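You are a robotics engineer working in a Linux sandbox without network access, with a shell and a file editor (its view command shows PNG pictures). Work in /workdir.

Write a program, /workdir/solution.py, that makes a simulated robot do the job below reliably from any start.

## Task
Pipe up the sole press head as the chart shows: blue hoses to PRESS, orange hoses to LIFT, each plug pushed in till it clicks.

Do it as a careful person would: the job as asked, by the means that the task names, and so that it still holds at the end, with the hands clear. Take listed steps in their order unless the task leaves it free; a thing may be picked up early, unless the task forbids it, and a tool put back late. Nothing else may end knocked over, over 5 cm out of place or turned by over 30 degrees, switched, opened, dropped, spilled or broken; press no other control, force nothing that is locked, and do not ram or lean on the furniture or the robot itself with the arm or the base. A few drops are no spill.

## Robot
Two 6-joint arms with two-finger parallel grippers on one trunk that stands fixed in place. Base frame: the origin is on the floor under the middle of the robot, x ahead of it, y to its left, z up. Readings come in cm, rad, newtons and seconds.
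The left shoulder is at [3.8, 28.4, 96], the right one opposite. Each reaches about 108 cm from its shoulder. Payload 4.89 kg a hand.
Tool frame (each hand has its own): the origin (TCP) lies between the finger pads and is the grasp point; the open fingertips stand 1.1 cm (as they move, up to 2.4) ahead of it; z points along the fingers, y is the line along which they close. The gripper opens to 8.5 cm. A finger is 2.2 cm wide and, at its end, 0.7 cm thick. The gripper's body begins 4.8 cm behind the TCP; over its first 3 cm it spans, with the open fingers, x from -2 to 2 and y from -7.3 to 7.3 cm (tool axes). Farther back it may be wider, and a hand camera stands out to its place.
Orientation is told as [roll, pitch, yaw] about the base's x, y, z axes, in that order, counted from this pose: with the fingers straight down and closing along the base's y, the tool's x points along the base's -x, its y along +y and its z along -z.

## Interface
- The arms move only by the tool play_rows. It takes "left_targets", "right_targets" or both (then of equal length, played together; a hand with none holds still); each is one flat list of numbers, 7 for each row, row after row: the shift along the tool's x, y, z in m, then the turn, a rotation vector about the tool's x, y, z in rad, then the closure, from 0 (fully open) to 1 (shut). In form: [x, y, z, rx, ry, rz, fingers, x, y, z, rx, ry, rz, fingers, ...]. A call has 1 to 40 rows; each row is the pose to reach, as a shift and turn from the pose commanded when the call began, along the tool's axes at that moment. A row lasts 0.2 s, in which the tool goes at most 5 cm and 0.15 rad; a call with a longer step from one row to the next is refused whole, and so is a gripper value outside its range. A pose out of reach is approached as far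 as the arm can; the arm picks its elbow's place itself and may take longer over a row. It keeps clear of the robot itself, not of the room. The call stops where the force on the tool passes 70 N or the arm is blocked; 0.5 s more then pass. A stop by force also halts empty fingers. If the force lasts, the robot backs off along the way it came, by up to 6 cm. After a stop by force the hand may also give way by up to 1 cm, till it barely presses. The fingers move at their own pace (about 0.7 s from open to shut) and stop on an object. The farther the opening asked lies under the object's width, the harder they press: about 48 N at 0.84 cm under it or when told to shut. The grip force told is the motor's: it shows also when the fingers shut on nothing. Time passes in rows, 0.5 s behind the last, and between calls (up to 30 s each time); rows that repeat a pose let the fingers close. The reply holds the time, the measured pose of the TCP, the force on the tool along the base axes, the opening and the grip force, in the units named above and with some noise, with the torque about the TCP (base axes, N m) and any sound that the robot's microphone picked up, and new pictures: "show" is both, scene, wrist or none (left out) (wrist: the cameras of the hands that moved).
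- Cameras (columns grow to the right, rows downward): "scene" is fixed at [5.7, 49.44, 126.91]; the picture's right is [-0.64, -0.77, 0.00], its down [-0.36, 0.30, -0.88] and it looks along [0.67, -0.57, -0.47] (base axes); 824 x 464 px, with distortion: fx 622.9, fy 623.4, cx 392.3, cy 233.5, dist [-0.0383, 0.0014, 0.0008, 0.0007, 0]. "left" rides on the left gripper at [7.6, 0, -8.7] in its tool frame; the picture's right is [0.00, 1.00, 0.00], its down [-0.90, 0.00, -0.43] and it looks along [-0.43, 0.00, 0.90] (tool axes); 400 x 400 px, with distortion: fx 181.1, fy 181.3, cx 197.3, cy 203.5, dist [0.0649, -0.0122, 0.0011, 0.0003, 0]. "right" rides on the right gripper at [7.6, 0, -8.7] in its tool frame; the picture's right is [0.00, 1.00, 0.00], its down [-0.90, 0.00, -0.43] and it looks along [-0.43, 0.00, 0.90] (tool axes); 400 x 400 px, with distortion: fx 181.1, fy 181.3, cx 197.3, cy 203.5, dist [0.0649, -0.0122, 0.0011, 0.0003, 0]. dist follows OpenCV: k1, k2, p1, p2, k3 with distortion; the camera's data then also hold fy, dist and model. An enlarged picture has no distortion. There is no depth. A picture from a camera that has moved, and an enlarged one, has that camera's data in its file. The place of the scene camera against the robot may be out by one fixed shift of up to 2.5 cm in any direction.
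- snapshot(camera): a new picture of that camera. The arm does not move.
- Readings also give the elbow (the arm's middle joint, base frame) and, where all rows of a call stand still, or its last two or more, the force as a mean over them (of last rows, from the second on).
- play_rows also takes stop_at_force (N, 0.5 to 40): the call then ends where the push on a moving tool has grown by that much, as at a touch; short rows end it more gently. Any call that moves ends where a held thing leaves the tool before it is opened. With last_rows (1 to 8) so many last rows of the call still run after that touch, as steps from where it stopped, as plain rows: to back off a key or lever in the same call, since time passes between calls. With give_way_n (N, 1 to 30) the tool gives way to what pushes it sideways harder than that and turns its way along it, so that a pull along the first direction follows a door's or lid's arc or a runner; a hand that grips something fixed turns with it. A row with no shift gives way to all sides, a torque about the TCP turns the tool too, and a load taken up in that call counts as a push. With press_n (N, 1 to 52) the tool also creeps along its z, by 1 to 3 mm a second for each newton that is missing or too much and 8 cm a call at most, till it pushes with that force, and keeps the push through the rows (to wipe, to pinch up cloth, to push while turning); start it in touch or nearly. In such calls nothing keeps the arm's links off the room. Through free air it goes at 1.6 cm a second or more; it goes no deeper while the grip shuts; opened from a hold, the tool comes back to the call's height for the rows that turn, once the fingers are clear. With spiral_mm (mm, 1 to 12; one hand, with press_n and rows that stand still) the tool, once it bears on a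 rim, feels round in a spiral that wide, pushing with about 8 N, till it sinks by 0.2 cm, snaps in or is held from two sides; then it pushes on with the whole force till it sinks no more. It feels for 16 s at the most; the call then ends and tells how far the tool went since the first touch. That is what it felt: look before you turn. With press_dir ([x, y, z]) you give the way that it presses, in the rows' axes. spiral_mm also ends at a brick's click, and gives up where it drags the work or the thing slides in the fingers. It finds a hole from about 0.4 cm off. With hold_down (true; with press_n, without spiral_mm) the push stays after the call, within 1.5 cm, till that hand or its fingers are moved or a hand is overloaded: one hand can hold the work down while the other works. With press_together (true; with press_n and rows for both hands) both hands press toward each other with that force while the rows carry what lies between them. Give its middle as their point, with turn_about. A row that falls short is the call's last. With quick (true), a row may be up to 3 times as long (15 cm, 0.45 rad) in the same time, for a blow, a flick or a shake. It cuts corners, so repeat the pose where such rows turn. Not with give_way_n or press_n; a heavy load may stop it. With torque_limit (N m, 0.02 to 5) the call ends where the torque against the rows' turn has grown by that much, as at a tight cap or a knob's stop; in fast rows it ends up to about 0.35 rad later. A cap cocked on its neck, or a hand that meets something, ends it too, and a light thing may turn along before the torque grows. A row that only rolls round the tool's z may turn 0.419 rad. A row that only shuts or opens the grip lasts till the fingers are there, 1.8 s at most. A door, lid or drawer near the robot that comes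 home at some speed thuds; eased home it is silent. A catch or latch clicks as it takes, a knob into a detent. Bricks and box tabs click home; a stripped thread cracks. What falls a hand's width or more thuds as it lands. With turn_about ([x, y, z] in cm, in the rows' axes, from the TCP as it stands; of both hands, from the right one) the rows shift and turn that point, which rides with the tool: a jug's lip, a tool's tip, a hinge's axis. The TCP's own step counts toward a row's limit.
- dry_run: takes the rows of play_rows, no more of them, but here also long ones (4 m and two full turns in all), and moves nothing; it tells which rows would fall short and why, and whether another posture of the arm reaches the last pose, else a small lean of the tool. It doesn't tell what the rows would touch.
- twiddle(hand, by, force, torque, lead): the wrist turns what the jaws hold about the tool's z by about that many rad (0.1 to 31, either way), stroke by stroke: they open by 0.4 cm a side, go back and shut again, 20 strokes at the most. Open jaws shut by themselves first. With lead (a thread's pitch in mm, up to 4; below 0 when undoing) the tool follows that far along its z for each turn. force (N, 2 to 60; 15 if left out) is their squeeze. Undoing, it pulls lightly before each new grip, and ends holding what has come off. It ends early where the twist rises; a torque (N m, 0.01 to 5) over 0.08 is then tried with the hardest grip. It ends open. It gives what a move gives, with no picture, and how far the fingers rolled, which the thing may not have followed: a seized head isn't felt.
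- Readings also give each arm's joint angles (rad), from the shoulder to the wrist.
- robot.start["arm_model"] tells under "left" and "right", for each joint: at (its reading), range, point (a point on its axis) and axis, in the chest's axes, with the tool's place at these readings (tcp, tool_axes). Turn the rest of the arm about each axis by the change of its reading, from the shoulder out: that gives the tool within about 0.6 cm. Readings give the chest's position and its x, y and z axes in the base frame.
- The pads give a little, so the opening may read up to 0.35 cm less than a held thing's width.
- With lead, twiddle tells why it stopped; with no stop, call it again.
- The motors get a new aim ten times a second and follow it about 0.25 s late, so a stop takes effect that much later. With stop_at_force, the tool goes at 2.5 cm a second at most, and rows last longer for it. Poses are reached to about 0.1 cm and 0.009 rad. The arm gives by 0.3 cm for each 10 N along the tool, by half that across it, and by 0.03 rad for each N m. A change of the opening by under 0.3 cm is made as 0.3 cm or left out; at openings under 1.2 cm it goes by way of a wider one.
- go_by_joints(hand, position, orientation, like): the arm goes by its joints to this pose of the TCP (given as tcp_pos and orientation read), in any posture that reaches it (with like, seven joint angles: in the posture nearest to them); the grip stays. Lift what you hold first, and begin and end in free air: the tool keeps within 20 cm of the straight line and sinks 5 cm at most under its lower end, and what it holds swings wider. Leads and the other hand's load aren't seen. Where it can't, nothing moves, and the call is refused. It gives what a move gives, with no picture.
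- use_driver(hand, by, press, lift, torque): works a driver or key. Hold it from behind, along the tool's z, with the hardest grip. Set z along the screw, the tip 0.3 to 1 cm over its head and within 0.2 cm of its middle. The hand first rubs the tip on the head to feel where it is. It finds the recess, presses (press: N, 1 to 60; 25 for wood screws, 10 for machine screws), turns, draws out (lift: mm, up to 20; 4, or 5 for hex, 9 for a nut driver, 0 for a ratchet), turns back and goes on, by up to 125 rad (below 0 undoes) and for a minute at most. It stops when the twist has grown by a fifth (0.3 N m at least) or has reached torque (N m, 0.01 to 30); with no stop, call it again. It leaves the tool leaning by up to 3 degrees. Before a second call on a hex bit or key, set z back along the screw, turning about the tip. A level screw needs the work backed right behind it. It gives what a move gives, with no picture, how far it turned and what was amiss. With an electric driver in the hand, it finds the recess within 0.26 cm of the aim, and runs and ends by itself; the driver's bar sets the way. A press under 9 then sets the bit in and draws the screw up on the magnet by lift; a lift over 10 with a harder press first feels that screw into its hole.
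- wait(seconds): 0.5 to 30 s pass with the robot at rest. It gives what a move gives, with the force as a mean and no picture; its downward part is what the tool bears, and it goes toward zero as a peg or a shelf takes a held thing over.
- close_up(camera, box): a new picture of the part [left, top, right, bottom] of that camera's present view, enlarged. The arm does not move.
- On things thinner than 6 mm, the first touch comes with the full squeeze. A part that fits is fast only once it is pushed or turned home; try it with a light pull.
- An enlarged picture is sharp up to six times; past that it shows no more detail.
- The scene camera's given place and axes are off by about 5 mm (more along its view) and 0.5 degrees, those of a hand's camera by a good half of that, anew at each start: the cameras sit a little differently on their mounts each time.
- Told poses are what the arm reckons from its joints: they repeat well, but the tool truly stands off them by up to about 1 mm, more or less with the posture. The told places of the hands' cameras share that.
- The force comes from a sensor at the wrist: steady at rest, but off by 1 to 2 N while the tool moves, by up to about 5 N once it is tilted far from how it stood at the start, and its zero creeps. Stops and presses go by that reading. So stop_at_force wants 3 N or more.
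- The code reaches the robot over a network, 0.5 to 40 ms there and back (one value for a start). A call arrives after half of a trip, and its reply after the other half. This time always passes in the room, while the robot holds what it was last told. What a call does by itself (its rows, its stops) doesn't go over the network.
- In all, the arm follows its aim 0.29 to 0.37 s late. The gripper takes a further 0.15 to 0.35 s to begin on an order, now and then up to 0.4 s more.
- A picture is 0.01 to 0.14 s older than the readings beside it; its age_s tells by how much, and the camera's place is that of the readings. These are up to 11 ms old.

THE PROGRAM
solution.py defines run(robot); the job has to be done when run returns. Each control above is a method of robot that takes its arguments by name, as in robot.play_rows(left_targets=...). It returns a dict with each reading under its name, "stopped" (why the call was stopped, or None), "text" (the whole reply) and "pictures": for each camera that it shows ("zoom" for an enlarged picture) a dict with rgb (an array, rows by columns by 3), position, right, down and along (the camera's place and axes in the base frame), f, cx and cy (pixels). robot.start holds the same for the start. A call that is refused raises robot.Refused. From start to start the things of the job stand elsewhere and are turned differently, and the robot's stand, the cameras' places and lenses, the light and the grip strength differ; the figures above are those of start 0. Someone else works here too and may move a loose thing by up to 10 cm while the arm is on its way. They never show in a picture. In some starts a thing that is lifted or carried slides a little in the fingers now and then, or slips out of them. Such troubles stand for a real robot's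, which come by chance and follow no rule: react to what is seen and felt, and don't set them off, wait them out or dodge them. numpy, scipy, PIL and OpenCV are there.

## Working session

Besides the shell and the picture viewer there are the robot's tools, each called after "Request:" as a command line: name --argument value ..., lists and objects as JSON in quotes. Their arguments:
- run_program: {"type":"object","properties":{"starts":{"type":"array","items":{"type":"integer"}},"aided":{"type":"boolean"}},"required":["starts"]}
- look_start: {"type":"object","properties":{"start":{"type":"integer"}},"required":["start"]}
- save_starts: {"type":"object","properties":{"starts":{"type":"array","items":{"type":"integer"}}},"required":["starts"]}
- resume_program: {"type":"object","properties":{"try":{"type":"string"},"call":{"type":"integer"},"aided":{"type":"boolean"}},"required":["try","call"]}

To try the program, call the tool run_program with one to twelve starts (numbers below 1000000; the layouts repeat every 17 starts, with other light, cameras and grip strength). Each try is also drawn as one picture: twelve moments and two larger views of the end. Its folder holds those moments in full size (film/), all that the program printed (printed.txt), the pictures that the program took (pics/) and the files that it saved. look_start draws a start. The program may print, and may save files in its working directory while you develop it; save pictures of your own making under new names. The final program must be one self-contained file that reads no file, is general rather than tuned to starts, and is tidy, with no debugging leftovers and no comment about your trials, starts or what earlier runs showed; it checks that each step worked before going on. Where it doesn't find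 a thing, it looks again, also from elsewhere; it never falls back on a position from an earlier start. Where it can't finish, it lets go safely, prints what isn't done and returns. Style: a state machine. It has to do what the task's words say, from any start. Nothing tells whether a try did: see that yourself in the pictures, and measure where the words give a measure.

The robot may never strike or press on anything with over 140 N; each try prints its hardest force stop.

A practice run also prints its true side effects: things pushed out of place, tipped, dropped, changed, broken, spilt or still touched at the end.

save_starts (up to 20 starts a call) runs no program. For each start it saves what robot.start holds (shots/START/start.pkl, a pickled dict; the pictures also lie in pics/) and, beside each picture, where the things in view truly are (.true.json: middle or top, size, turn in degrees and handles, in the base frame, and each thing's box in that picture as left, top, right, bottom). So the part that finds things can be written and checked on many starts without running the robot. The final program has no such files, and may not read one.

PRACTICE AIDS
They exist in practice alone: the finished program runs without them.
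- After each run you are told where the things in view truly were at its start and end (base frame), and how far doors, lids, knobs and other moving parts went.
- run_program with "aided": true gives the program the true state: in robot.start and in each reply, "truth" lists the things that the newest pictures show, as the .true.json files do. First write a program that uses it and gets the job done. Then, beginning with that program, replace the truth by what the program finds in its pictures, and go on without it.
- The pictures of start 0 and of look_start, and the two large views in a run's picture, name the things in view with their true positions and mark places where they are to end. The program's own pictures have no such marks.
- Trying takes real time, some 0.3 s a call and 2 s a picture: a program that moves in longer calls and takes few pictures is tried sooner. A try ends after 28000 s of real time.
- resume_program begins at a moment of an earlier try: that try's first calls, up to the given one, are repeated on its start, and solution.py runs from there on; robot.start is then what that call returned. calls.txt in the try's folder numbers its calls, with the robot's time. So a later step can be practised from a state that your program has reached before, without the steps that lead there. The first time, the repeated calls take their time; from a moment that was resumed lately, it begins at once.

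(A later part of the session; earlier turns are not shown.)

View /workdir/view/z0.png

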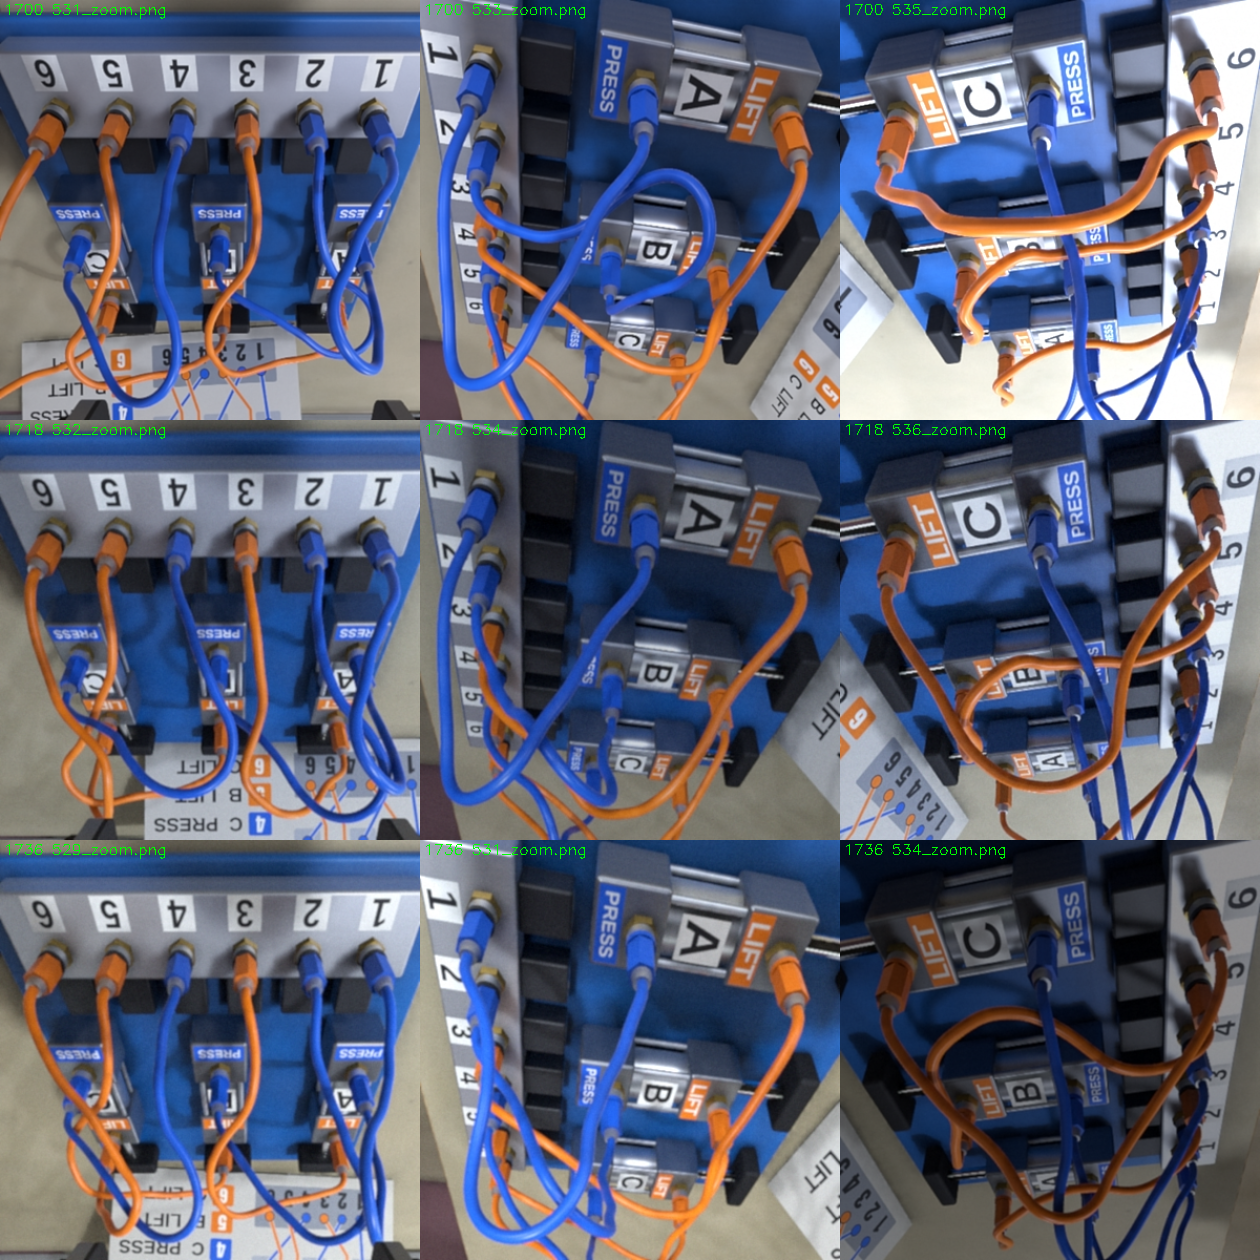

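View /workdir/view/z1.png

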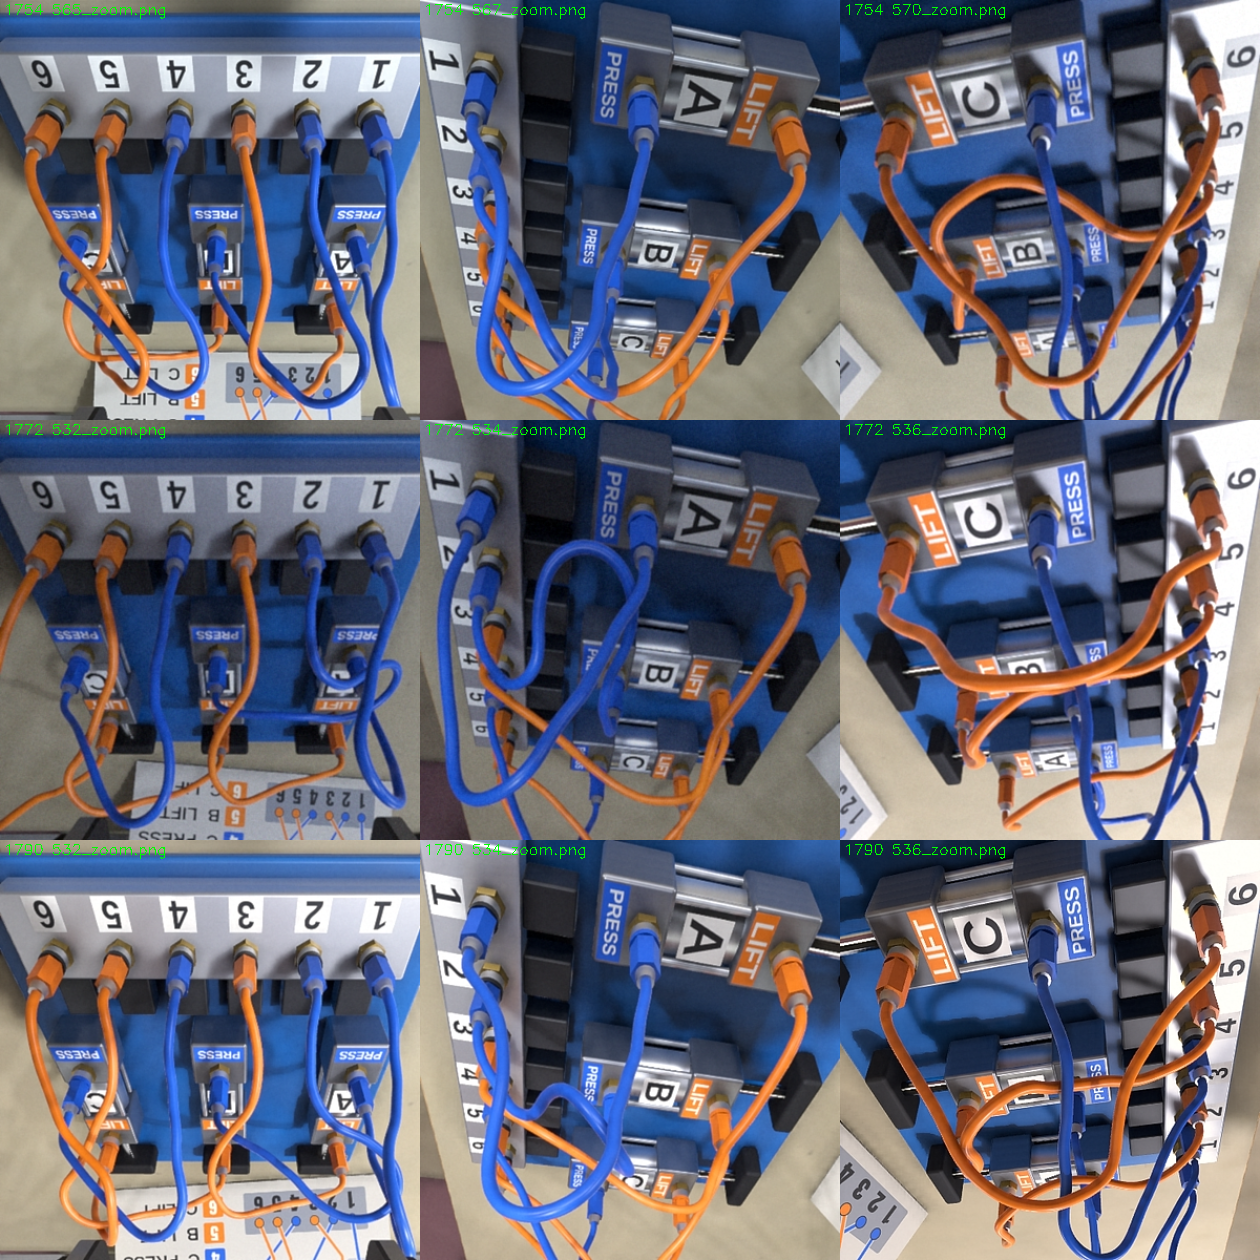

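View /workdir/view/z2.png

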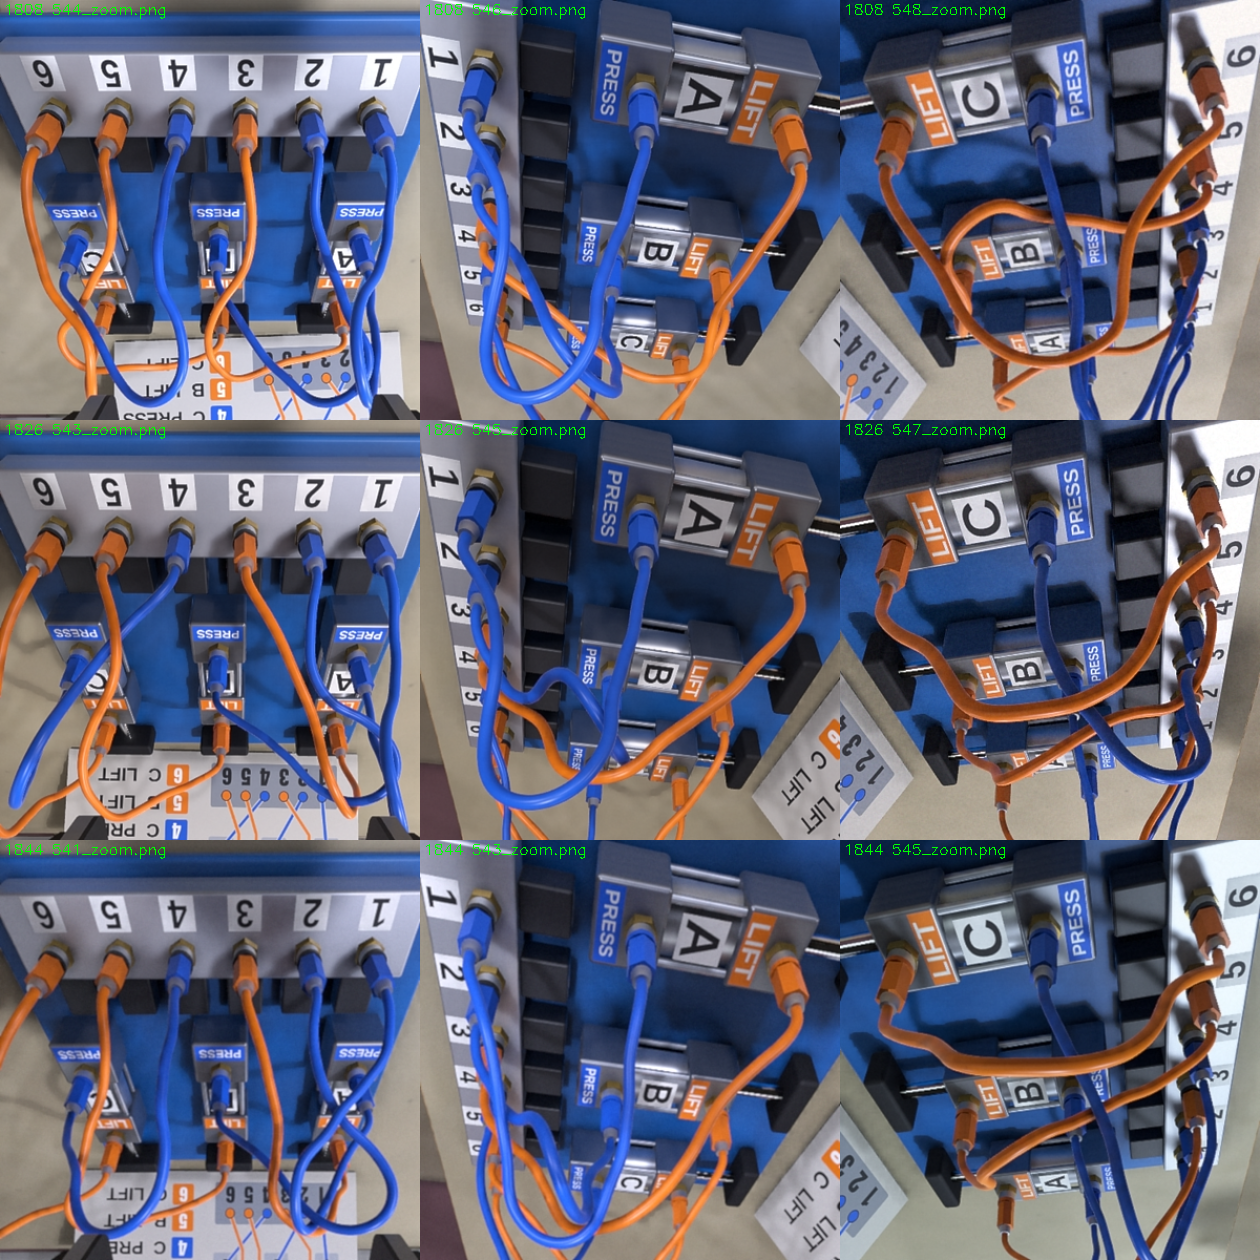

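View /workdir/view/z3.png

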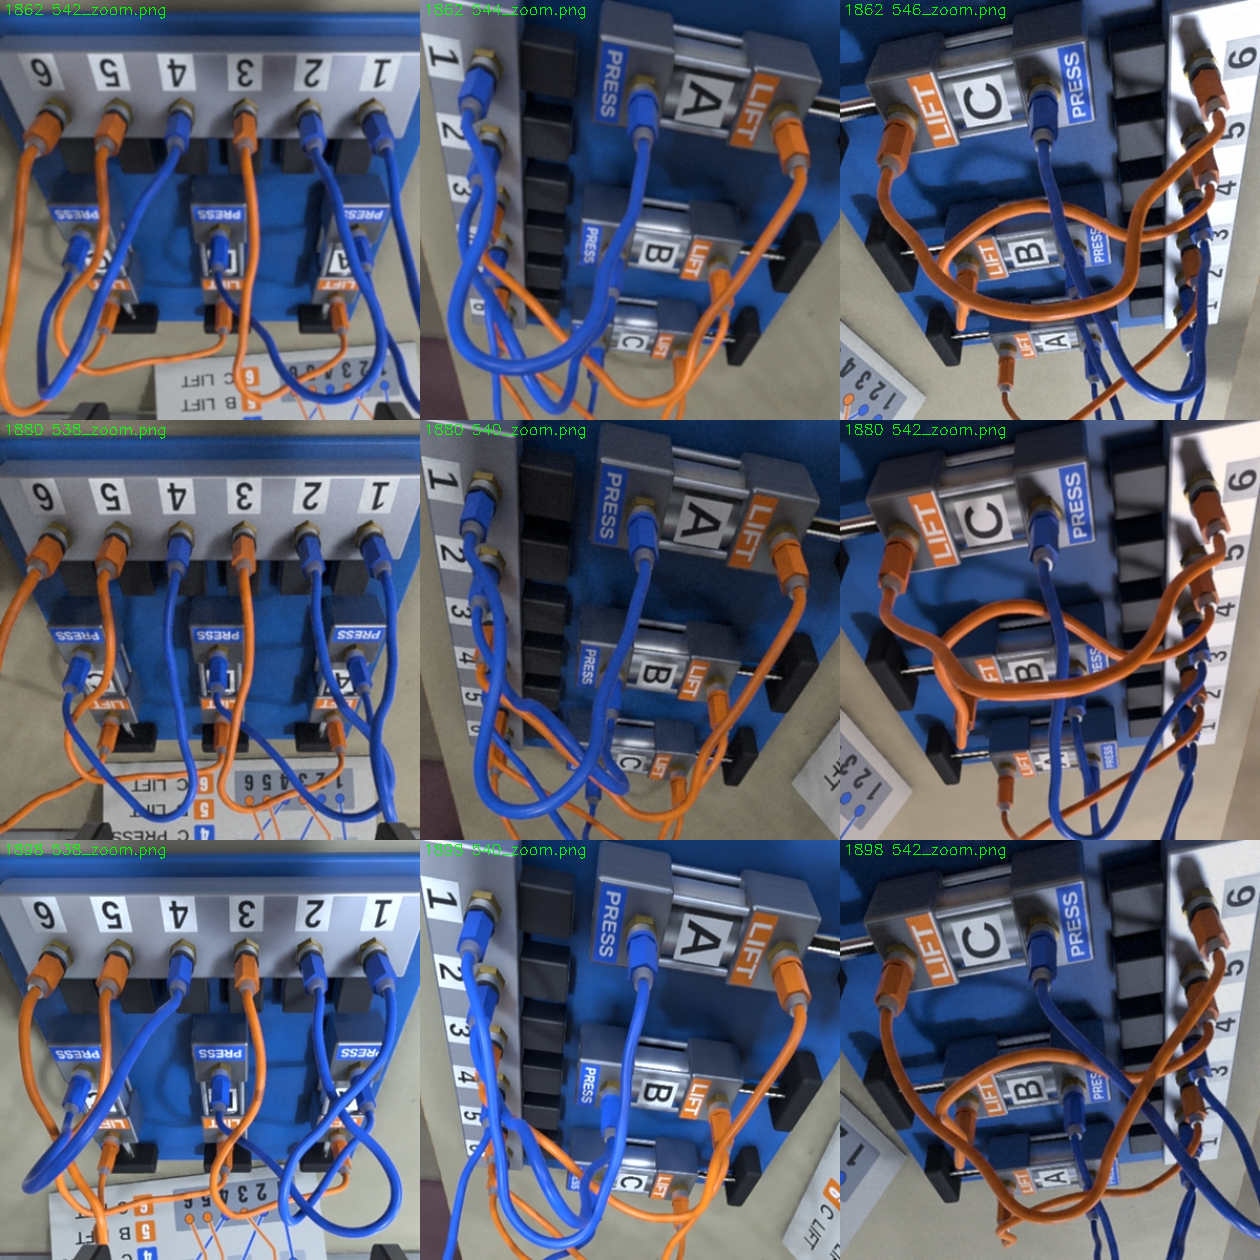

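Request:
run_program --starts '[1916,1934,1952,1970,1988,20011,31337,48213,257001,512346,700123,918274]'

```text
start 1916: the program ran to its end; ended at 1077 s after 488 calls; force stops 0; side effects: none; picture: runs/023_start1916/film.png
truly, at the start (base frame, cm): blue air hose middle [62.1, 30.6, 74.4]; blue hose plug middle [64.7, 20.2, 74.7], turned -63.0 degrees; blue hose plug middle [69.2, 22.6, 74.7], turned -141.0 degrees; blue air hose middle [81.6, -34.1, 74.4]; blue hose plug middle [75.8, -25.2, 74.7], turned -101.0 degrees; blue hose plug middle [80.5, -23.5, 74.7], turned -24.0 degrees; orange air hose middle [73.1, 35.8, 74.4]; orange hose plug middle [73.9, 25.1, 74.7], turned -26.0 degrees; orange hose plug middle [78.7, 26.6, 74.7], turned -47.0 degrees; blue air hose middle [89.5, 32.9, 74.4]; blue hose plug middle [87.7, 22.4, 74.7], turned -115.0 degrees; blue hose plug middle [92.7, 22.7, 74.7], turned -40.0 degrees; orange air hose middle [70.4, -32.7, 74.4]; orange hose plug middle [64.3, -24.0, 74.7], turned -25.0 degrees; orange hose plug middle [68.9, -22.2, 74.7], turned -51.0 degrees; orange air hose middle [94.1, -34.0, 74.4]
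truly, at the end (base frame, cm): blue air hose middle [73.7, -5.9, 91.2]; blue hose plug middle [68.5, -2.2, 80.7], turned 112.0 degrees; blue hose plug middle [77.5, -12.0, 82.3], turned -58.0 degrees; blue air hose middle [73.4, 8.0, 90.5]; blue hose plug middle [68.5, 11.0, 80.7], turned 71.0 degrees; blue hose plug middle [77.5, 12.0, 82.3], turned -123.0 degrees; orange air hose middle [78.5, -5.9, 89.6]; orange hose plug middle [86.0, 0.0, 82.4], turned 31.0 degrees; orange hose plug middle [68.5, -6.6, 80.8], turned -137.0 degrees; blue air hose middle [72.1, 4.6, 91.5]; blue hose plug middle [77.5, 0.0, 82.3], turned 60.0 degrees; blue hose plug middle [68.5, 6.6, 80.7], turned -11.0 degrees; orange air hose middle [78.5, 4.2, 89.0]; orange hose plug middle [68.5, 2.2, 80.7], turned 72.0 degrees; orange hose plug middle [86.0, 12.0, 82.3], turned -129.0 degrees; orange air hose middle [77.6, -9.9, 90.4]
All six hoses are in as the chart shows, and each plug has clicked.

start 1934: the program ran to its end; ended at 1090 s after 495 calls; force stops 0; side effects: none; picture: runs/023_start1934/film.png
truly, at the start (base frame, cm): blue air hose middle [66.1, 32.4, 74.4]; blue hose plug middle [64.3, 21.9, 74.7], turned -115.0 degrees; blue hose plug middle [69.3, 22.2, 74.7], turned -40.0 degrees; blue air hose middle [75.6, -30.5, 74.4]; blue hose plug middle [73.6, -20.0, 74.7], turned -84.0 degrees; blue hose plug middle [78.7, -20.2, 74.7], turned -88.0 degrees; orange air hose middle [76.3, 37.1, 74.4]; orange hose plug middle [74.5, 26.5, 74.7], turned -35.0 degrees; orange hose plug middle [79.5, 26.9, 74.7], turned -129.0 degrees; blue air hose middle [82.4, 31.1, 74.4]; blue hose plug middle [83.2, 20.1, 74.7], turned 42.0 degrees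; blue hose plug middle [87.5, 22.7, 74.7], turned -123.0 degrees; orange air hose middle [70.6, -40.0, 74.5]; orange hose plug middle [71.8, -28.5, 74.7], turned 51.0 degrees; orange hose plug middle [77.3, -32.5, 74.7], turned -110.0 degrees; orange air hose middle [89.8, -29.8, 74.4]
truly, at the end (base frame, cm): blue air hose middle [74.5, 6.0, 90.7]; blue hose plug middle [68.5, 6.6, 80.7], turned 104.0 degrees; blue hose plug middle [77.5, 0.0, 82.3], turned -58.0 degrees; blue air hose middle [74.3, -5.6, 91.0]; blue hose plug middle [77.5, -12.0, 82.3], turned 144.0 degrees; blue hose plug middle [68.5, -2.2, 80.7], turned -40.0 degrees; orange air hose middle [78.6, -6.5, 89.0]; orange hose plug middle [86.0, 0.0, 82.3], turned 27.0 degrees; orange hose plug middle [68.5, -6.6, 80.7], turned -137.0 degrees; blue air hose middle [74.3, 13.8, 91.2]; blue hose plug middle [68.5, 11.0, 80.7], turned -54.0 degrees; blue hose plug middle [77.5, 12.0, 82.3], turned -98.0 degrees; orange air hose middle [77.5, -9.8, 90.5]; orange hose plug middle [86.0, -12.0, 82.3], turned 146.0 degrees; orange hose plug middle [68.5, -11.0, 80.7], turned -40.0 degrees; orange air hose middle [77.4, 5.6, 90.3]
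All six hoses are in as the chart shows, and each plug has clicked.

start 1952: the program ran to its end; ended at 1114 s after 506 calls; force stops 0; side effects: none; picture: runs/023_start1952/film.png
truly, at the start (base frame, cm): blue air hose middle [74.2, 29.6, 74.4]; blue hose plug middle [70.7, 19.4, 74.7], turned -130.0 degrees; blue hose plug middle [75.7, 19.0, 74.7], turned 123.0 degrees; blue air hose middle [87.6, -33.0, 74.4]; blue hose plug middle [80.2, -25.4, 74.7], turned -90.0 degrees; blue hose plug middle [84.5, -22.8, 74.7], turned -13.0 degrees; orange air hose middle [83.3, 30.5, 74.4]; orange hose plug middle [79.6, 20.5, 74.7], turned -51.0 degrees; orange hose plug middle [84.5, 19.9, 74.7], turned -72.0 degrees; blue air hose middle [96.0, 35.0, 74.4]; blue hose plug middle [96.3, 24.3, 74.7], turned -103.0 degrees; blue hose plug middle [101.1, 25.6, 74.7], turned -28.0 degrees; orange air hose middle [67.9, -37.0, 74.4]; orange hose plug middle [68.9, -26.4, 74.7], turned -41.0 degrees; orange hose plug middle [73.6, -28.0, 74.7], turned -93.0 degrees; orange air hose middle [99.6, -30.9, 74.4]
truly, at the end (base frame, cm): blue air hose middle [80.1, 6.4, 86.5]; blue hose plug middle [73.5, 6.6, 80.7], turned 96.0 degrees; blue hose plug middle [82.5, 0.0, 82.3], turned -59.0 degrees; blue air hose middle [78.1, 8.4, 90.8]; blue hose plug middle [73.5, 11.0, 80.8], turned 60.0 degrees; blue hose plug middle [82.5, 12.0, 82.3], turned -121.0 degrees; orange air hose middle [83.3, 5.1, 89.7]; orange hose plug middle [91.0, 12.0, 82.3], turned 40.0 degrees; orange hose plug middle [73.5, 2.2, 80.7], turned -140.0 degrees; blue air hose middle [79.6, -4.7, 90.7]; blue hose plug middle [73.5, -2.2, 80.7], turned 139.0 degrees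; blue hose plug middle [82.5, -12.0, 82.3], turned -60.0 degrees; orange air hose middle [82.2, -13.2, 90.8]; orange hose plug middle [73.6, -11.0, 80.8], turned -160.0 degrees; orange hose plug middle [91.0, -12.0, 82.3], turned -85.0 degrees; orange air hose middle [83.2, -6.6, 89.2]
All six hoses are in as the chart shows, and each plug has clicked.

start 1970: the program ran to its end; ended at 1045 s after 484 calls; force stops 0; side effects: none; picture: runs/023_start1970/film.png
truly, at the start (base frame, cm): blue air hose middle [72.3, 35.0, 74.8]; blue hose plug middle [64.7, 27.1, 74.7], turned 137.0 degrees; blue hose plug middle [69.1, 25.2, 74.7], turned -126.0 degrees; blue air hose middle [77.5, -34.0, 74.4]; blue hose plug middle [74.1, -23.9, 74.7], turned -115.0 degrees; blue hose plug middle [79.1, -23.5, 74.7], turned -37.0 degrees; orange air hose middle [76.8, 36.6, 74.4]; orange hose plug middle [75.6, 26.0, 74.7], turned 165.0 degrees; orange hose plug middle [80.5, 26.5, 74.7], turned 177.0 degrees; blue air hose middle [98.7, 33.2, 74.4]; blue hose plug middle [95.8, 22.9, 74.7], turned -121.0 degrees; blue hose plug middle [100.8, 22.7, 74.7], turned -46.0 degrees; orange air hose middle [75.8, -40.7, 74.6]; orange hose plug middle [71.7, -30.9, 74.7], turned 9.0 degrees; orange hose plug middle [76.6, -30.1, 74.7], turned -80.0 degrees; orange air hose middle [90.8, -30.8, 74.4]
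truly, at the end (base frame, cm): blue air hose middle [74.4, 6.1, 90.6]; blue hose plug middle [68.5, 6.6, 80.7], turned 108.0 degrees; blue hose plug middle [77.5, 0.0, 82.3], turned -56.0 degrees; blue air hose middle [75.1, -6.6, 90.9]; blue hose plug middle [77.5, -12.0, 82.4], turned 152.0 degrees; blue hose plug middle [68.5, -2.2, 80.7], turned -43.0 degrees; orange air hose middle [77.8, -5.1, 89.9]; orange hose plug middle [86.0, 0.0, 82.3], turned 30.0 degrees; orange hose plug middle [68.5, -6.6, 80.7], turned -129.0 degrees; blue air hose middle [73.1, 10.8, 91.6]; blue hose plug middle [77.5, 12.0, 82.3], turned 38.0 degrees; blue hose plug middle [68.5, 11.0, 80.7], turned -140.0 degrees; orange air hose middle [77.5, -9.6, 90.3]; orange hose plug middle [86.0, -12.0, 82.3], turned 152.0 degrees; orange hose plug middle [68.5, -11.0, 80.7], turned -49.0 degrees; orange air hose middle [77.5, 5.9, 90.4]
All six hoses are in as the chart shows, and each plug has clicked.

start 1988: the program ran to its end; ended at 1072 s after 488 calls; force stops 0; side effects: none; picture: runs/023_start1988/film.png
truly, at the start (base frame, cm): blue air hose middle [70.6, 21.9, 74.4]; blue hose plug middle [65.6, 12.4, 74.7], turned -133.0 degrees; blue hose plug middle [70.5, 11.2, 74.7], turned -58.0 degrees; blue air hose middle [80.1, -40.7, 74.4]; blue hose plug middle [75.4, -31.1, 74.7], turned -76.0 degrees; blue hose plug middle [80.3, -30.0, 74.7], turned -97.0 degrees; orange air hose middle [77.7, 23.2, 74.4]; orange hose plug middle [74.8, 12.9, 74.7], turned -46.0 degrees; orange hose plug middle [79.8, 12.7, 74.7], turned -67.0 degrees; blue air hose middle [88.0, 26.7, 74.4]; blue hose plug middle [86.2, 16.2, 74.7], turned -115.0 degrees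; blue hose plug middle [91.2, 16.5, 74.7], turned -40.0 degrees; orange air hose middle [66.6, -43.8, 74.4]; orange hose plug middle [64.3, -33.4, 74.7], turned -47.0 degrees; orange hose plug middle [69.3, -33.5, 74.7], turned -73.0 degrees; orange air hose middle [81.4, -45.6, 74.6]
truly, at the end (base frame, cm): blue air hose middle [73.9, -4.4, 91.0]; blue hose plug middle [68.5, -3.4, 80.7], turned 96.0 degrees; blue hose plug middle [77.5, -10.0, 82.4], turned -48.0 degrees; blue air hose middle [74.2, -15.9, 91.1]; blue hose plug middle [77.5, -22.0, 82.3], turned 143.0 degrees; blue hose plug middle [68.5, -12.2, 80.7], turned -45.0 degrees; orange air hose middle [78.3, -16.0, 89.5]; orange hose plug middle [86.0, -10.0, 82.3], turned 5.0 degrees; orange hose plug middle [68.5, -16.6, 80.8], turned -131.0 degrees; blue air hose middle [72.9, 0.2, 91.5]; blue hose plug middle [77.5, 2.0, 82.3], turned 13.0 degrees; blue hose plug middle [68.5, 1.0, 80.7], turned -136.0 degrees; orange air hose middle [77.0, -24.0, 90.5]; orange hose plug middle [68.5, -21.0, 80.7], turned -149.0 degrees; orange hose plug middle [86.0, -22.0, 82.3], turned -105.0 degrees; orange air hose middle [78.8, -6.1, 88.6]
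All six hoses are in as the chart shows, and each plug has clicked.

start 20011: the program ran to its end; ended at 1236 s after 563 calls; force stops 0; side effects: none; picture: runs/023_start20011/film.png
truly, at the start (base frame, cm): blue air hose middle [72.0, 29.0, 74.6]; blue hose plug middle [66.0, 20.0, 74.7], turned 3.0 degrees; blue hose plug middle [70.8, 18.5, 74.7], turned -31.0 degrees; blue air hose middle [77.3, -38.5, 74.4]; blue hose plug middle [74.8, -28.2, 74.7], turned -121.0 degrees; blue hose plug middle [79.8, -28.2, 74.7], turned -44.0 degrees; orange air hose middle [77.1, 32.0, 74.6]; orange hose plug middle [75.1, 21.3, 74.7], turned -90.0 degrees; orange hose plug middle [80.1, 22.0, 74.7], turned -23.0 degrees; blue air hose middle [95.8, 26.8, 74.4]; blue hose plug middle [90.5, 17.5, 74.7], turned -135.0 degrees; blue hose plug middle [95.3, 16.1, 74.7], turned -60.0 degrees; orange air hose middle [64.1, -42.1, 74.4]; orange hose plug middle [64.1, -31.4, 74.7], turned -60.0 degrees; orange hose plug middle [69.0, -32.6, 74.7], turned -86.0 degrees; orange air hose middle [89.1, -35.1, 74.4]
truly, at the end (base frame, cm): blue air hose middle [73.1, -10.6, 91.3]; blue hose plug middle [77.5, -17.0, 82.3], turned 62.0 degrees; blue hose plug middle [68.5, -7.2, 80.7], turned -40.0 degrees; blue air hose middle [74.4, 0.6, 90.9]; blue hose plug middle [77.5, -5.0, 82.3], turned 139.0 degrees; blue hose plug middle [68.5, 1.6, 80.8], turned -41.0 degrees; orange air hose middle [77.6, 1.9, 90.4]; orange hose plug middle [68.5, -2.8, 80.7], turned -23.0 degrees; orange hose plug middle [86.0, 7.0, 82.3], turned -120.0 degrees; blue air hose middle [72.9, 5.1, 91.5]; blue hose plug middle [77.5, 7.0, 82.3], turned 16.0 degrees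; blue hose plug middle [68.5, 6.0, 80.7], turned -140.0 degrees; orange air hose middle [77.6, -14.3, 90.1]; orange hose plug middle [86.0, -17.0, 82.3], turned 155.0 degrees; orange hose plug middle [68.5, -16.0, 80.7], turned -43.0 degrees; orange air hose middle [78.5, -11.7, 88.4]
All six hoses are in as the chart shows, and each plug has clicked.

start 31337: the program ran to its end; ended at 1067 s after 486 calls; force stops 0; side effects: none; picture: runs/023_start31337/film.png
truly, at the start (base frame, cm): blue air hose middle [76.7, 27.2, 74.4]; blue hose plug middle [69.2, 19.5, 74.7], turned -125.0 degrees; blue hose plug middle [73.5, 16.9, 74.7], turned 25.0 degrees; blue air hose middle [81.9, -38.1, 74.6]; blue hose plug middle [79.6, -27.6, 74.7], turned 146.0 degrees; blue hose plug middle [84.6, -27.9, 74.7], turned 168.0 degrees; orange air hose middle [77.8, 28.9, 74.9]; orange hose plug middle [79.0, 18.2, 74.7], turned -70.0 degrees; orange hose plug middle [83.7, 20.0, 74.7], turned -71.0 degrees; blue air hose middle [91.7, 30.5, 74.4]; blue hose plug middle [94.8, 20.3, 74.7], turned -89.0 degrees; blue hose plug middle [99.1, 22.8, 74.7], turned -14.0 degrees; orange air hose middle [78.5, -45.8, 74.4]; orange hose plug middle [76.5, -35.4, 74.7], turned -54.0 degrees; orange hose plug middle [81.5, -35.6, 74.7], turned -7.0 degrees; orange air hose middle [99.5, -40.6, 74.4]
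truly, at the end (base frame, cm): blue air hose middle [78.0, 5.4, 91.5]; blue hose plug middle [82.5, 7.0, 82.3], turned 28.0 degrees; blue hose plug middle [73.5, 6.0, 80.7], turned -128.0 degrees; blue air hose middle [79.3, 0.4, 91.0]; blue hose plug middle [82.5, -5.0, 82.3], turned 137.0 degrees; blue hose plug middle [73.5, 1.6, 80.7], turned -45.0 degrees; orange air hose middle [81.9, -7.2, 90.7]; orange hose plug middle [73.5, -11.6, 80.7], turned -22.0 degrees; orange hose plug middle [91.0, -5.0, 82.3], turned -87.0 degrees; blue air hose middle [79.2, -10.1, 90.9]; blue hose plug middle [73.5, -7.2, 80.7], turned 122.0 degrees; blue hose plug middle [82.5, -17.0, 82.3], turned -59.0 degrees; orange air hose middle [83.8, -1.1, 88.8]; orange hose plug middle [73.5, -2.8, 80.7], turned 60.0 degrees; orange hose plug middle [91.0, 7.0, 82.3], turned -124.0 degrees; orange air hose middle [82.5, -14.7, 90.4]
All six hoses are in as the chart shows, and each plug has clicked.

start 48213: the program ran to its end; ended at 1080 s after 494 calls; force stops 0; side effects: none; picture: runs/023_start48213/film.png
truly, at the start (base frame, cm): blue air hose middle [72.5, 34.6, 74.4]; blue hose plug middle [65.5, 26.5, 74.7], turned -144.0 degrees; blue hose plug middle [70.0, 24.1, 74.7], turned -71.0 degrees; blue air hose middle [78.2, -32.9, 74.4]; blue hose plug middle [76.3, -22.5, 74.7], turned -124.0 degrees; blue hose plug middle [81.2, -22.7, 74.7], turned -47.0 degrees; orange air hose middle [81.2, 37.5, 74.4]; orange hose plug middle [75.3, 28.6, 74.7], turned -58.0 degrees; orange hose plug middle [79.9, 26.8, 74.7], turned -111.0 degrees; blue air hose middle [84.7, 30.6, 74.4]; blue hose plug middle [81.0, 20.1, 74.7], turned 20.0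 degrees; blue hose plug middle [85.9, 21.2, 74.7], turned -149.0 degrees; orange air hose middle [67.1, -30.7, 74.4]; orange hose plug middle [65.8, -20.2, 74.7], turned -53.0 degrees; orange hose plug middle [70.8, -20.7, 74.7], turned -79.0 degrees; orange air hose middle [91.9, -34.7, 74.4]
truly, at the end (base frame, cm): blue air hose middle [73.8, 5.6, 91.0]; blue hose plug middle [68.5, 6.6, 80.7], turned 100.0 degrees; blue hose plug middle [77.5, 0.0, 82.3], turned -47.0 degrees; blue air hose middle [71.7, 9.8, 91.3]; blue hose plug middle [77.5, 12.0, 82.3], turned 134.0 degrees; blue hose plug middle [68.5, 11.0, 80.7], turned -166.0 degrees; orange air hose middle [78.6, -6.2, 88.9]; orange hose plug middle [86.0, 0.0, 82.4], turned 32.0 degrees; orange hose plug middle [68.5, -6.6, 80.7], turned -136.0 degrees; blue air hose middle [73.6, -3.9, 90.4]; blue hose plug middle [77.5, -12.0, 82.3], turned 19.0 degrees; blue hose plug middle [68.5, -2.2, 80.7], turned -23.0 degrees; orange air hose middle [77.4, 5.7, 90.2]; orange hose plug middle [86.0, 12.0, 82.3], turned 135.0 degrees; orange hose plug middle [68.5, 2.2, 80.7], turned -163.0 degrees; orange air hose middle [77.7, -9.2, 90.1]
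All six hoses are in as the chart shows, and each plug has clicked.

start 257001: the program ran to its end; ended at 1058 s after 491 calls; force stops 0; side effects: none; picture: runs/023_start257001/film.png
truly, at the start (base frame, cm): blue air hose middle [62.1, 30.6, 74.4]; blue hose plug middle [64.7, 20.2, 74.7], turned -63.0 degrees; blue hose plug middle [69.2, 22.6, 74.7], turned -141.0 degrees; blue air hose middle [81.6, -34.1, 74.4]; blue hose plug middle [75.8, -25.2, 74.7], turned -101.0 degrees; blue hose plug middle [80.5, -23.5, 74.7], turned -24.0 degrees; orange air hose middle [73.1, 35.8, 74.4]; orange hose plug middle [73.9, 25.1, 74.7], turned -26.0 degrees; orange hose plug middle [78.7, 26.6, 74.7], turned -47.0 degrees; blue air hose middle [89.5, 32.9, 74.4]; blue hose plug middle [87.7, 22.4, 74.7], turned -115.0 degrees; blue hose plug middle [92.7, 22.7, 74.7], turned -40.0 degrees; orange air hose middle [70.4, -32.7, 74.4]; orange hose plug middle [64.3, -24.0, 74.7], turned -25.0 degrees; orange hose plug middle [68.9, -22.2, 74.7], turned -51.0 degrees; orange air hose middle [94.1, -34.0, 74.4]
truly, at the end (base frame, cm): blue air hose middle [74.1, -5.4, 91.0]; blue hose plug middle [68.5, -2.2, 80.7], turned 106.0 degrees; blue hose plug middle [77.5, -12.0, 82.3], turned -55.0 degrees; blue air hose middle [73.3, 8.0, 90.5]; blue hose plug middle [68.5, 11.0, 80.7], turned 77.0 degrees; blue hose plug middle [77.5, 12.0, 82.3], turned -131.0 degrees; orange air hose middle [78.7, -6.3, 88.8]; orange hose plug middle [86.0, 0.0, 82.3], turned 31.0 degrees; orange hose plug middle [68.5, -6.6, 80.7], turned -140.0 degrees; blue air hose middle [72.1, 4.7, 91.4]; blue hose plug middle [77.5, 0.0, 82.3], turned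 59.0 degrees; blue hose plug middle [68.5, 6.6, 80.7], turned -17.0 degrees; orange air hose middle [77.0, -13.5, 90.6]; orange hose plug middle [68.5, -11.0, 80.7], turned -159.0 degrees; orange hose plug middle [86.0, -12.0, 82.3], turned -85.0 degrees; orange air hose middle [78.7, 4.0, 88.8]
All six hoses are in as the chart shows, and each plug has clicked.

start 512346: the program ran to its end; ended at 1101 s after 514 calls; force stops 0; side effects: none; picture: runs/023_start512346/film.png
truly, at the start (base frame, cm): blue air hose middle [64.7, 34.2, 74.4]; blue hose plug middle [63.7, 23.6, 74.7], turned -111.0 degrees; blue hose plug middle [68.6, 24.2, 74.7], turned -36.0 degrees; blue air hose middle [73.5, -32.6, 74.4]; blue hose plug middle [75.9, -22.3, 74.7], turned -147.0 degrees; blue hose plug middle [80.4, -24.5, 74.7], turned -70.0 degrees; orange air hose middle [74.2, 33.8, 74.4]; orange hose plug middle [72.7, 23.2, 74.7], turned -39.0 degrees; orange hose plug middle [77.7, 23.7, 74.7], turned -59.0 degrees; blue air hose middle [100.9, 31.3, 74.4]; blue hose plug middle [95.2, 22.3, 74.7], turned -138.0 degrees; blue hose plug middle [99.9, 20.7, 74.7], turned -63.0 degrees; orange air hose middle [64.3, -31.3, 74.4]; orange hose plug middle [64.2, -20.6, 74.7], turned -60.0 degrees; orange hose plug middle [69.1, -21.8, 74.7], turned -85.0 degrees; orange air hose middle [90.2, -37.3, 74.4]
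truly, at the end (base frame, cm): blue air hose middle [74.2, 5.9, 90.8]; blue hose plug middle [68.5, 6.6, 80.7], turned 110.0 degrees; blue hose plug middle [77.5, 0.0, 82.3], turned -56.0 degrees; blue air hose middle [71.5, 9.9, 91.3]; blue hose plug middle [77.5, 12.0, 82.3], turned 122.0 degrees; blue hose plug middle [68.5, 11.0, 80.7], turned -167.0 degrees; orange air hose middle [78.6, -6.3, 89.0]; orange hose plug middle [86.0, 0.0, 82.3], turned 31.0 degrees; orange hose plug middle [68.5, -6.6, 80.7], turned -137.0 degrees; blue air hose middle [73.6, -5.5, 91.2]; blue hose plug middle [68.5, -2.2, 80.7], turned 125.0 degrees; blue hose plug middle [77.5, -12.0, 82.3], turned -60.0 degrees; orange air hose middle [77.1, -13.6, 90.7]; orange hose plug middle [68.5, -11.0, 80.7], turned -157.0 degrees; orange hose plug middle [86.0, -12.0, 82.4], turned -87.0 degrees; orange air hose middle [78.9, 3.9, 88.5]
All six hoses are in as the chart shows, and each plug has clicked.

start 700123: the program ran to its end; ended at 1071 s after 502 calls; force stops 0; side effects: none; picture: runs/023_start700123/film.png
truly, at the start (base frame, cm): blue air hose middle [62.1, 30.6, 74.4]; blue hose plug middle [64.7, 20.2, 74.7], turned -63.0 degrees; blue hose plug middle [69.2, 22.6, 74.7], turned -141.0 degrees; blue air hose middle [81.6, -34.1, 74.4]; blue hose plug middle [75.8, -25.2, 74.7], turned -101.0 degrees; blue hose plug middle [80.5, -23.5, 74.7], turned -24.0 degrees; orange air hose middle [73.1, 35.8, 74.4]; orange hose plug middle [73.9, 25.1, 74.7], turned -26.0 degrees; orange hose plug middle [78.7, 26.6, 74.7], turned -47.0 degrees; blue air hose middle [89.5, 32.9, 74.4]; blue hose plug middle [87.7, 22.4, 74.7], turned -115.0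 degrees; blue hose plug middle [92.7, 22.7, 74.7], turned -40.0 degrees; orange air hose middle [70.4, -32.7, 74.4]; orange hose plug middle [64.3, -24.0, 74.7], turned -25.0 degrees; orange hose plug middle [68.9, -22.2, 74.7], turned -51.0 degrees; orange air hose middle [94.1, -34.0, 74.4]
truly, at the end (base frame, cm): blue air hose middle [73.8, -5.5, 91.1]; blue hose plug middle [68.5, -2.2, 80.7], turned 117.0 degrees; blue hose plug middle [77.5, -12.0, 82.3], turned -60.0 degrees; blue air hose middle [73.6, 7.3, 89.8]; blue hose plug middle [68.5, 11.0, 80.7], turned 99.0 degrees; blue hose plug middle [77.5, 12.0, 82.3], turned -122.0 degrees; orange air hose middle [78.7, -6.4, 88.9]; orange hose plug middle [86.0, 0.0, 82.3], turned 19.0 degrees; orange hose plug middle [68.5, -6.6, 80.7], turned -139.0 degrees; blue air hose middle [71.7, 4.0, 91.5]; blue hose plug middle [77.5, 0.0, 82.3], turned 59.0 degrees; blue hose plug middle [68.5, 6.6, 80.7], turned -16.0 degrees; orange air hose middle [77.0, -13.5, 90.6]; orange hose plug middle [68.5, -11.0, 80.7], turned -160.0 degrees; orange hose plug middle [86.0, -12.0, 82.3], turned -86.0 degrees; orange air hose middle [78.6, 3.9, 88.8]
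All six hoses are in as the chart shows, and each plug has clicked.

start 918274: the program ran to its end; ended at 1090 s after 503 calls; force stops 0; side effects: none; picture: runs/023_start918274/film.png
truly, at the start (base frame, cm): blue air hose middle [72.0, 29.0, 74.6]; blue hose plug middle [66.0, 20.0, 74.7], turned 3.0 degrees; blue hose plug middle [70.8, 18.5, 74.7], turned -31.0 degrees; blue air hose middle [77.3, -38.5, 74.4]; blue hose plug middle [74.8, -28.2, 74.7], turned -121.0 degrees; blue hose plug middle [79.8, -28.2, 74.7], turned -44.0 degrees; orange air hose middle [77.1, 32.0, 74.6]; orange hose plug middle [75.1, 21.3, 74.7], turned -90.0 degrees; orange hose plug middle [80.1, 22.0, 74.7], turned -23.0 degrees; blue air hose middle [95.8, 26.8, 74.4]; blue hose plug middle [90.5, 17.5, 74.7], turned -135.0 degrees; blue hose plug middle [95.3, 16.1, 74.7], turned -60.0 degrees; orange air hose middle [64.1, -42.1, 74.4]; orange hose plug middle [64.1, -31.4, 74.7], turned -60.0 degrees; orange hose plug middle [69.0, -32.6, 74.7], turned -86.0 degrees; orange air hose middle [89.1, -35.0, 74.4]
truly, at the end (base frame, cm): blue air hose middle [74.9, -9.8, 90.5]; blue hose plug middle [68.5, -7.2, 80.7], turned 81.0 degrees; blue hose plug middle [77.5, -17.0, 82.3], turned -56.0 degrees; blue air hose middle [74.6, 0.7, 90.8]; blue hose plug middle [77.5, -5.0, 82.3], turned 154.0 degrees; blue hose plug middle [68.5, 1.6, 80.7], turned -43.0 degrees; orange air hose middle [78.6, -0.4, 89.4]; orange hose plug middle [86.0, 7.0, 82.3], turned 16.0 degrees; orange hose plug middle [68.5, -2.8, 80.7], turned -136.0 degrees; blue air hose middle [72.9, 5.1, 91.5]; blue hose plug middle [77.5, 7.0, 82.3], turned 16.0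 degrees; blue hose plug middle [68.5, 6.0, 80.7], turned -138.0 degrees; orange air hose middle [77.1, -18.7, 90.6]; orange hose plug middle [68.5, -16.0, 80.7], turned -157.0 degrees; orange hose plug middle [86.0, -17.0, 82.3], turned -87.0 degrees; orange air hose middle [79.2, -12.4, 87.0]
All six hoses are in as the chart shows, and each plug has clicked.
```

```bash
cd /workdir; python3 - <<'E'
import cv2,glob,numpy as np
rows=[]
for d in sorted(glob.glob('runs/023_start*'),key=lambda s:int(s.split('start')[1])):
    fs=sorted(glob.glob(d+'/pics/*.png'))[-3:]
    r=[]
    for f in fs:
        im=cv2.imread(f)
        im=cv2.resize(im,(340,340),interpolation=cv2.INTER_AREA)
        cv2.putText(im,d.split('start')[1]+' '+f.split('/')[-1],(3,14),0,.5,(0,255,0),1)
        r.append(im)
    im=cv2.imread(sorted(glob.glob(d+'/film/*.png'))[-1])
    r.append(cv2.resize(im,(544,340),interpolation=cv2.INTER_AREA))
    rows.append(np.hstack(r))
for k in range(3):
    cv2.imwrite(f'view/z{k}.png',np.vstack(rows[4*k:4*k+4]))
E
for d in runs/022_start* runs/023_start*; do echo $d $(tail -1 $d/calls.txt) $(ls $d/pics/*.png | wc -l); done; head -5 runs/023_start20011/calls.txt; cut -d' ' -f4- runs/023_start20011/calls.txt | sort | uniq -c
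```

```text
runs/022_start1700 488 1043.8 s play_rows 109
runs/022_start1718 488 1070.8 s play_rows 107
runs/022_start1736 485 1081.1 s play_rows 108
runs/022_start1754 520 1109.2 s play_rows 119
runs/022_start1772 488 1045.8 s play_rows 109
runs/022_start1790 486 1039.4 s play_rows 106
runs/022_start1808 500 1082.3 s play_rows 109
runs/022_start1826 498 1121.2 s play_rows 108
runs/022_start1844 497 1084.6 s play_rows 109
runs/022_start1862 498 1094.0 s play_rows 109
runs/022_start1880 493 1115.9 s play_rows 108
runs/022_start1898 493 1115.2 s play_rows 108
runs/023_start1916 488 1077.2 s play_rows 109
runs/023_start1934 495 1090.3 s play_rows 111
runs/023_start1952 506 1113.7 s play_rows 114
runs/023_start1970 484 1044.9 s play_rows 106
runs/023_start1988 488 1072.1 s play_rows 109
runs/023_start20011 563 1236.3 s play_rows 131
runs/023_start257001 491 1058.1 s play_rows 111
runs/023_start31337 486 1067.3 s play_rows 106
runs/023_start48213 494 1079.7 s play_rows 107
runs/023_start512346 514 1100.8 s play_rows 114
runs/023_start700123 502 1071.4 s play_rows 113
runs/023_start918274 503 1090.3 s play_rows 110
1 2.1 s play_rows
2 2.1 s close_up
3 5.8 s play_rows
4 5.8 s close_up
5 8.9 s play_rows
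    128 close_up
    423 play_rows
     12 wait
```

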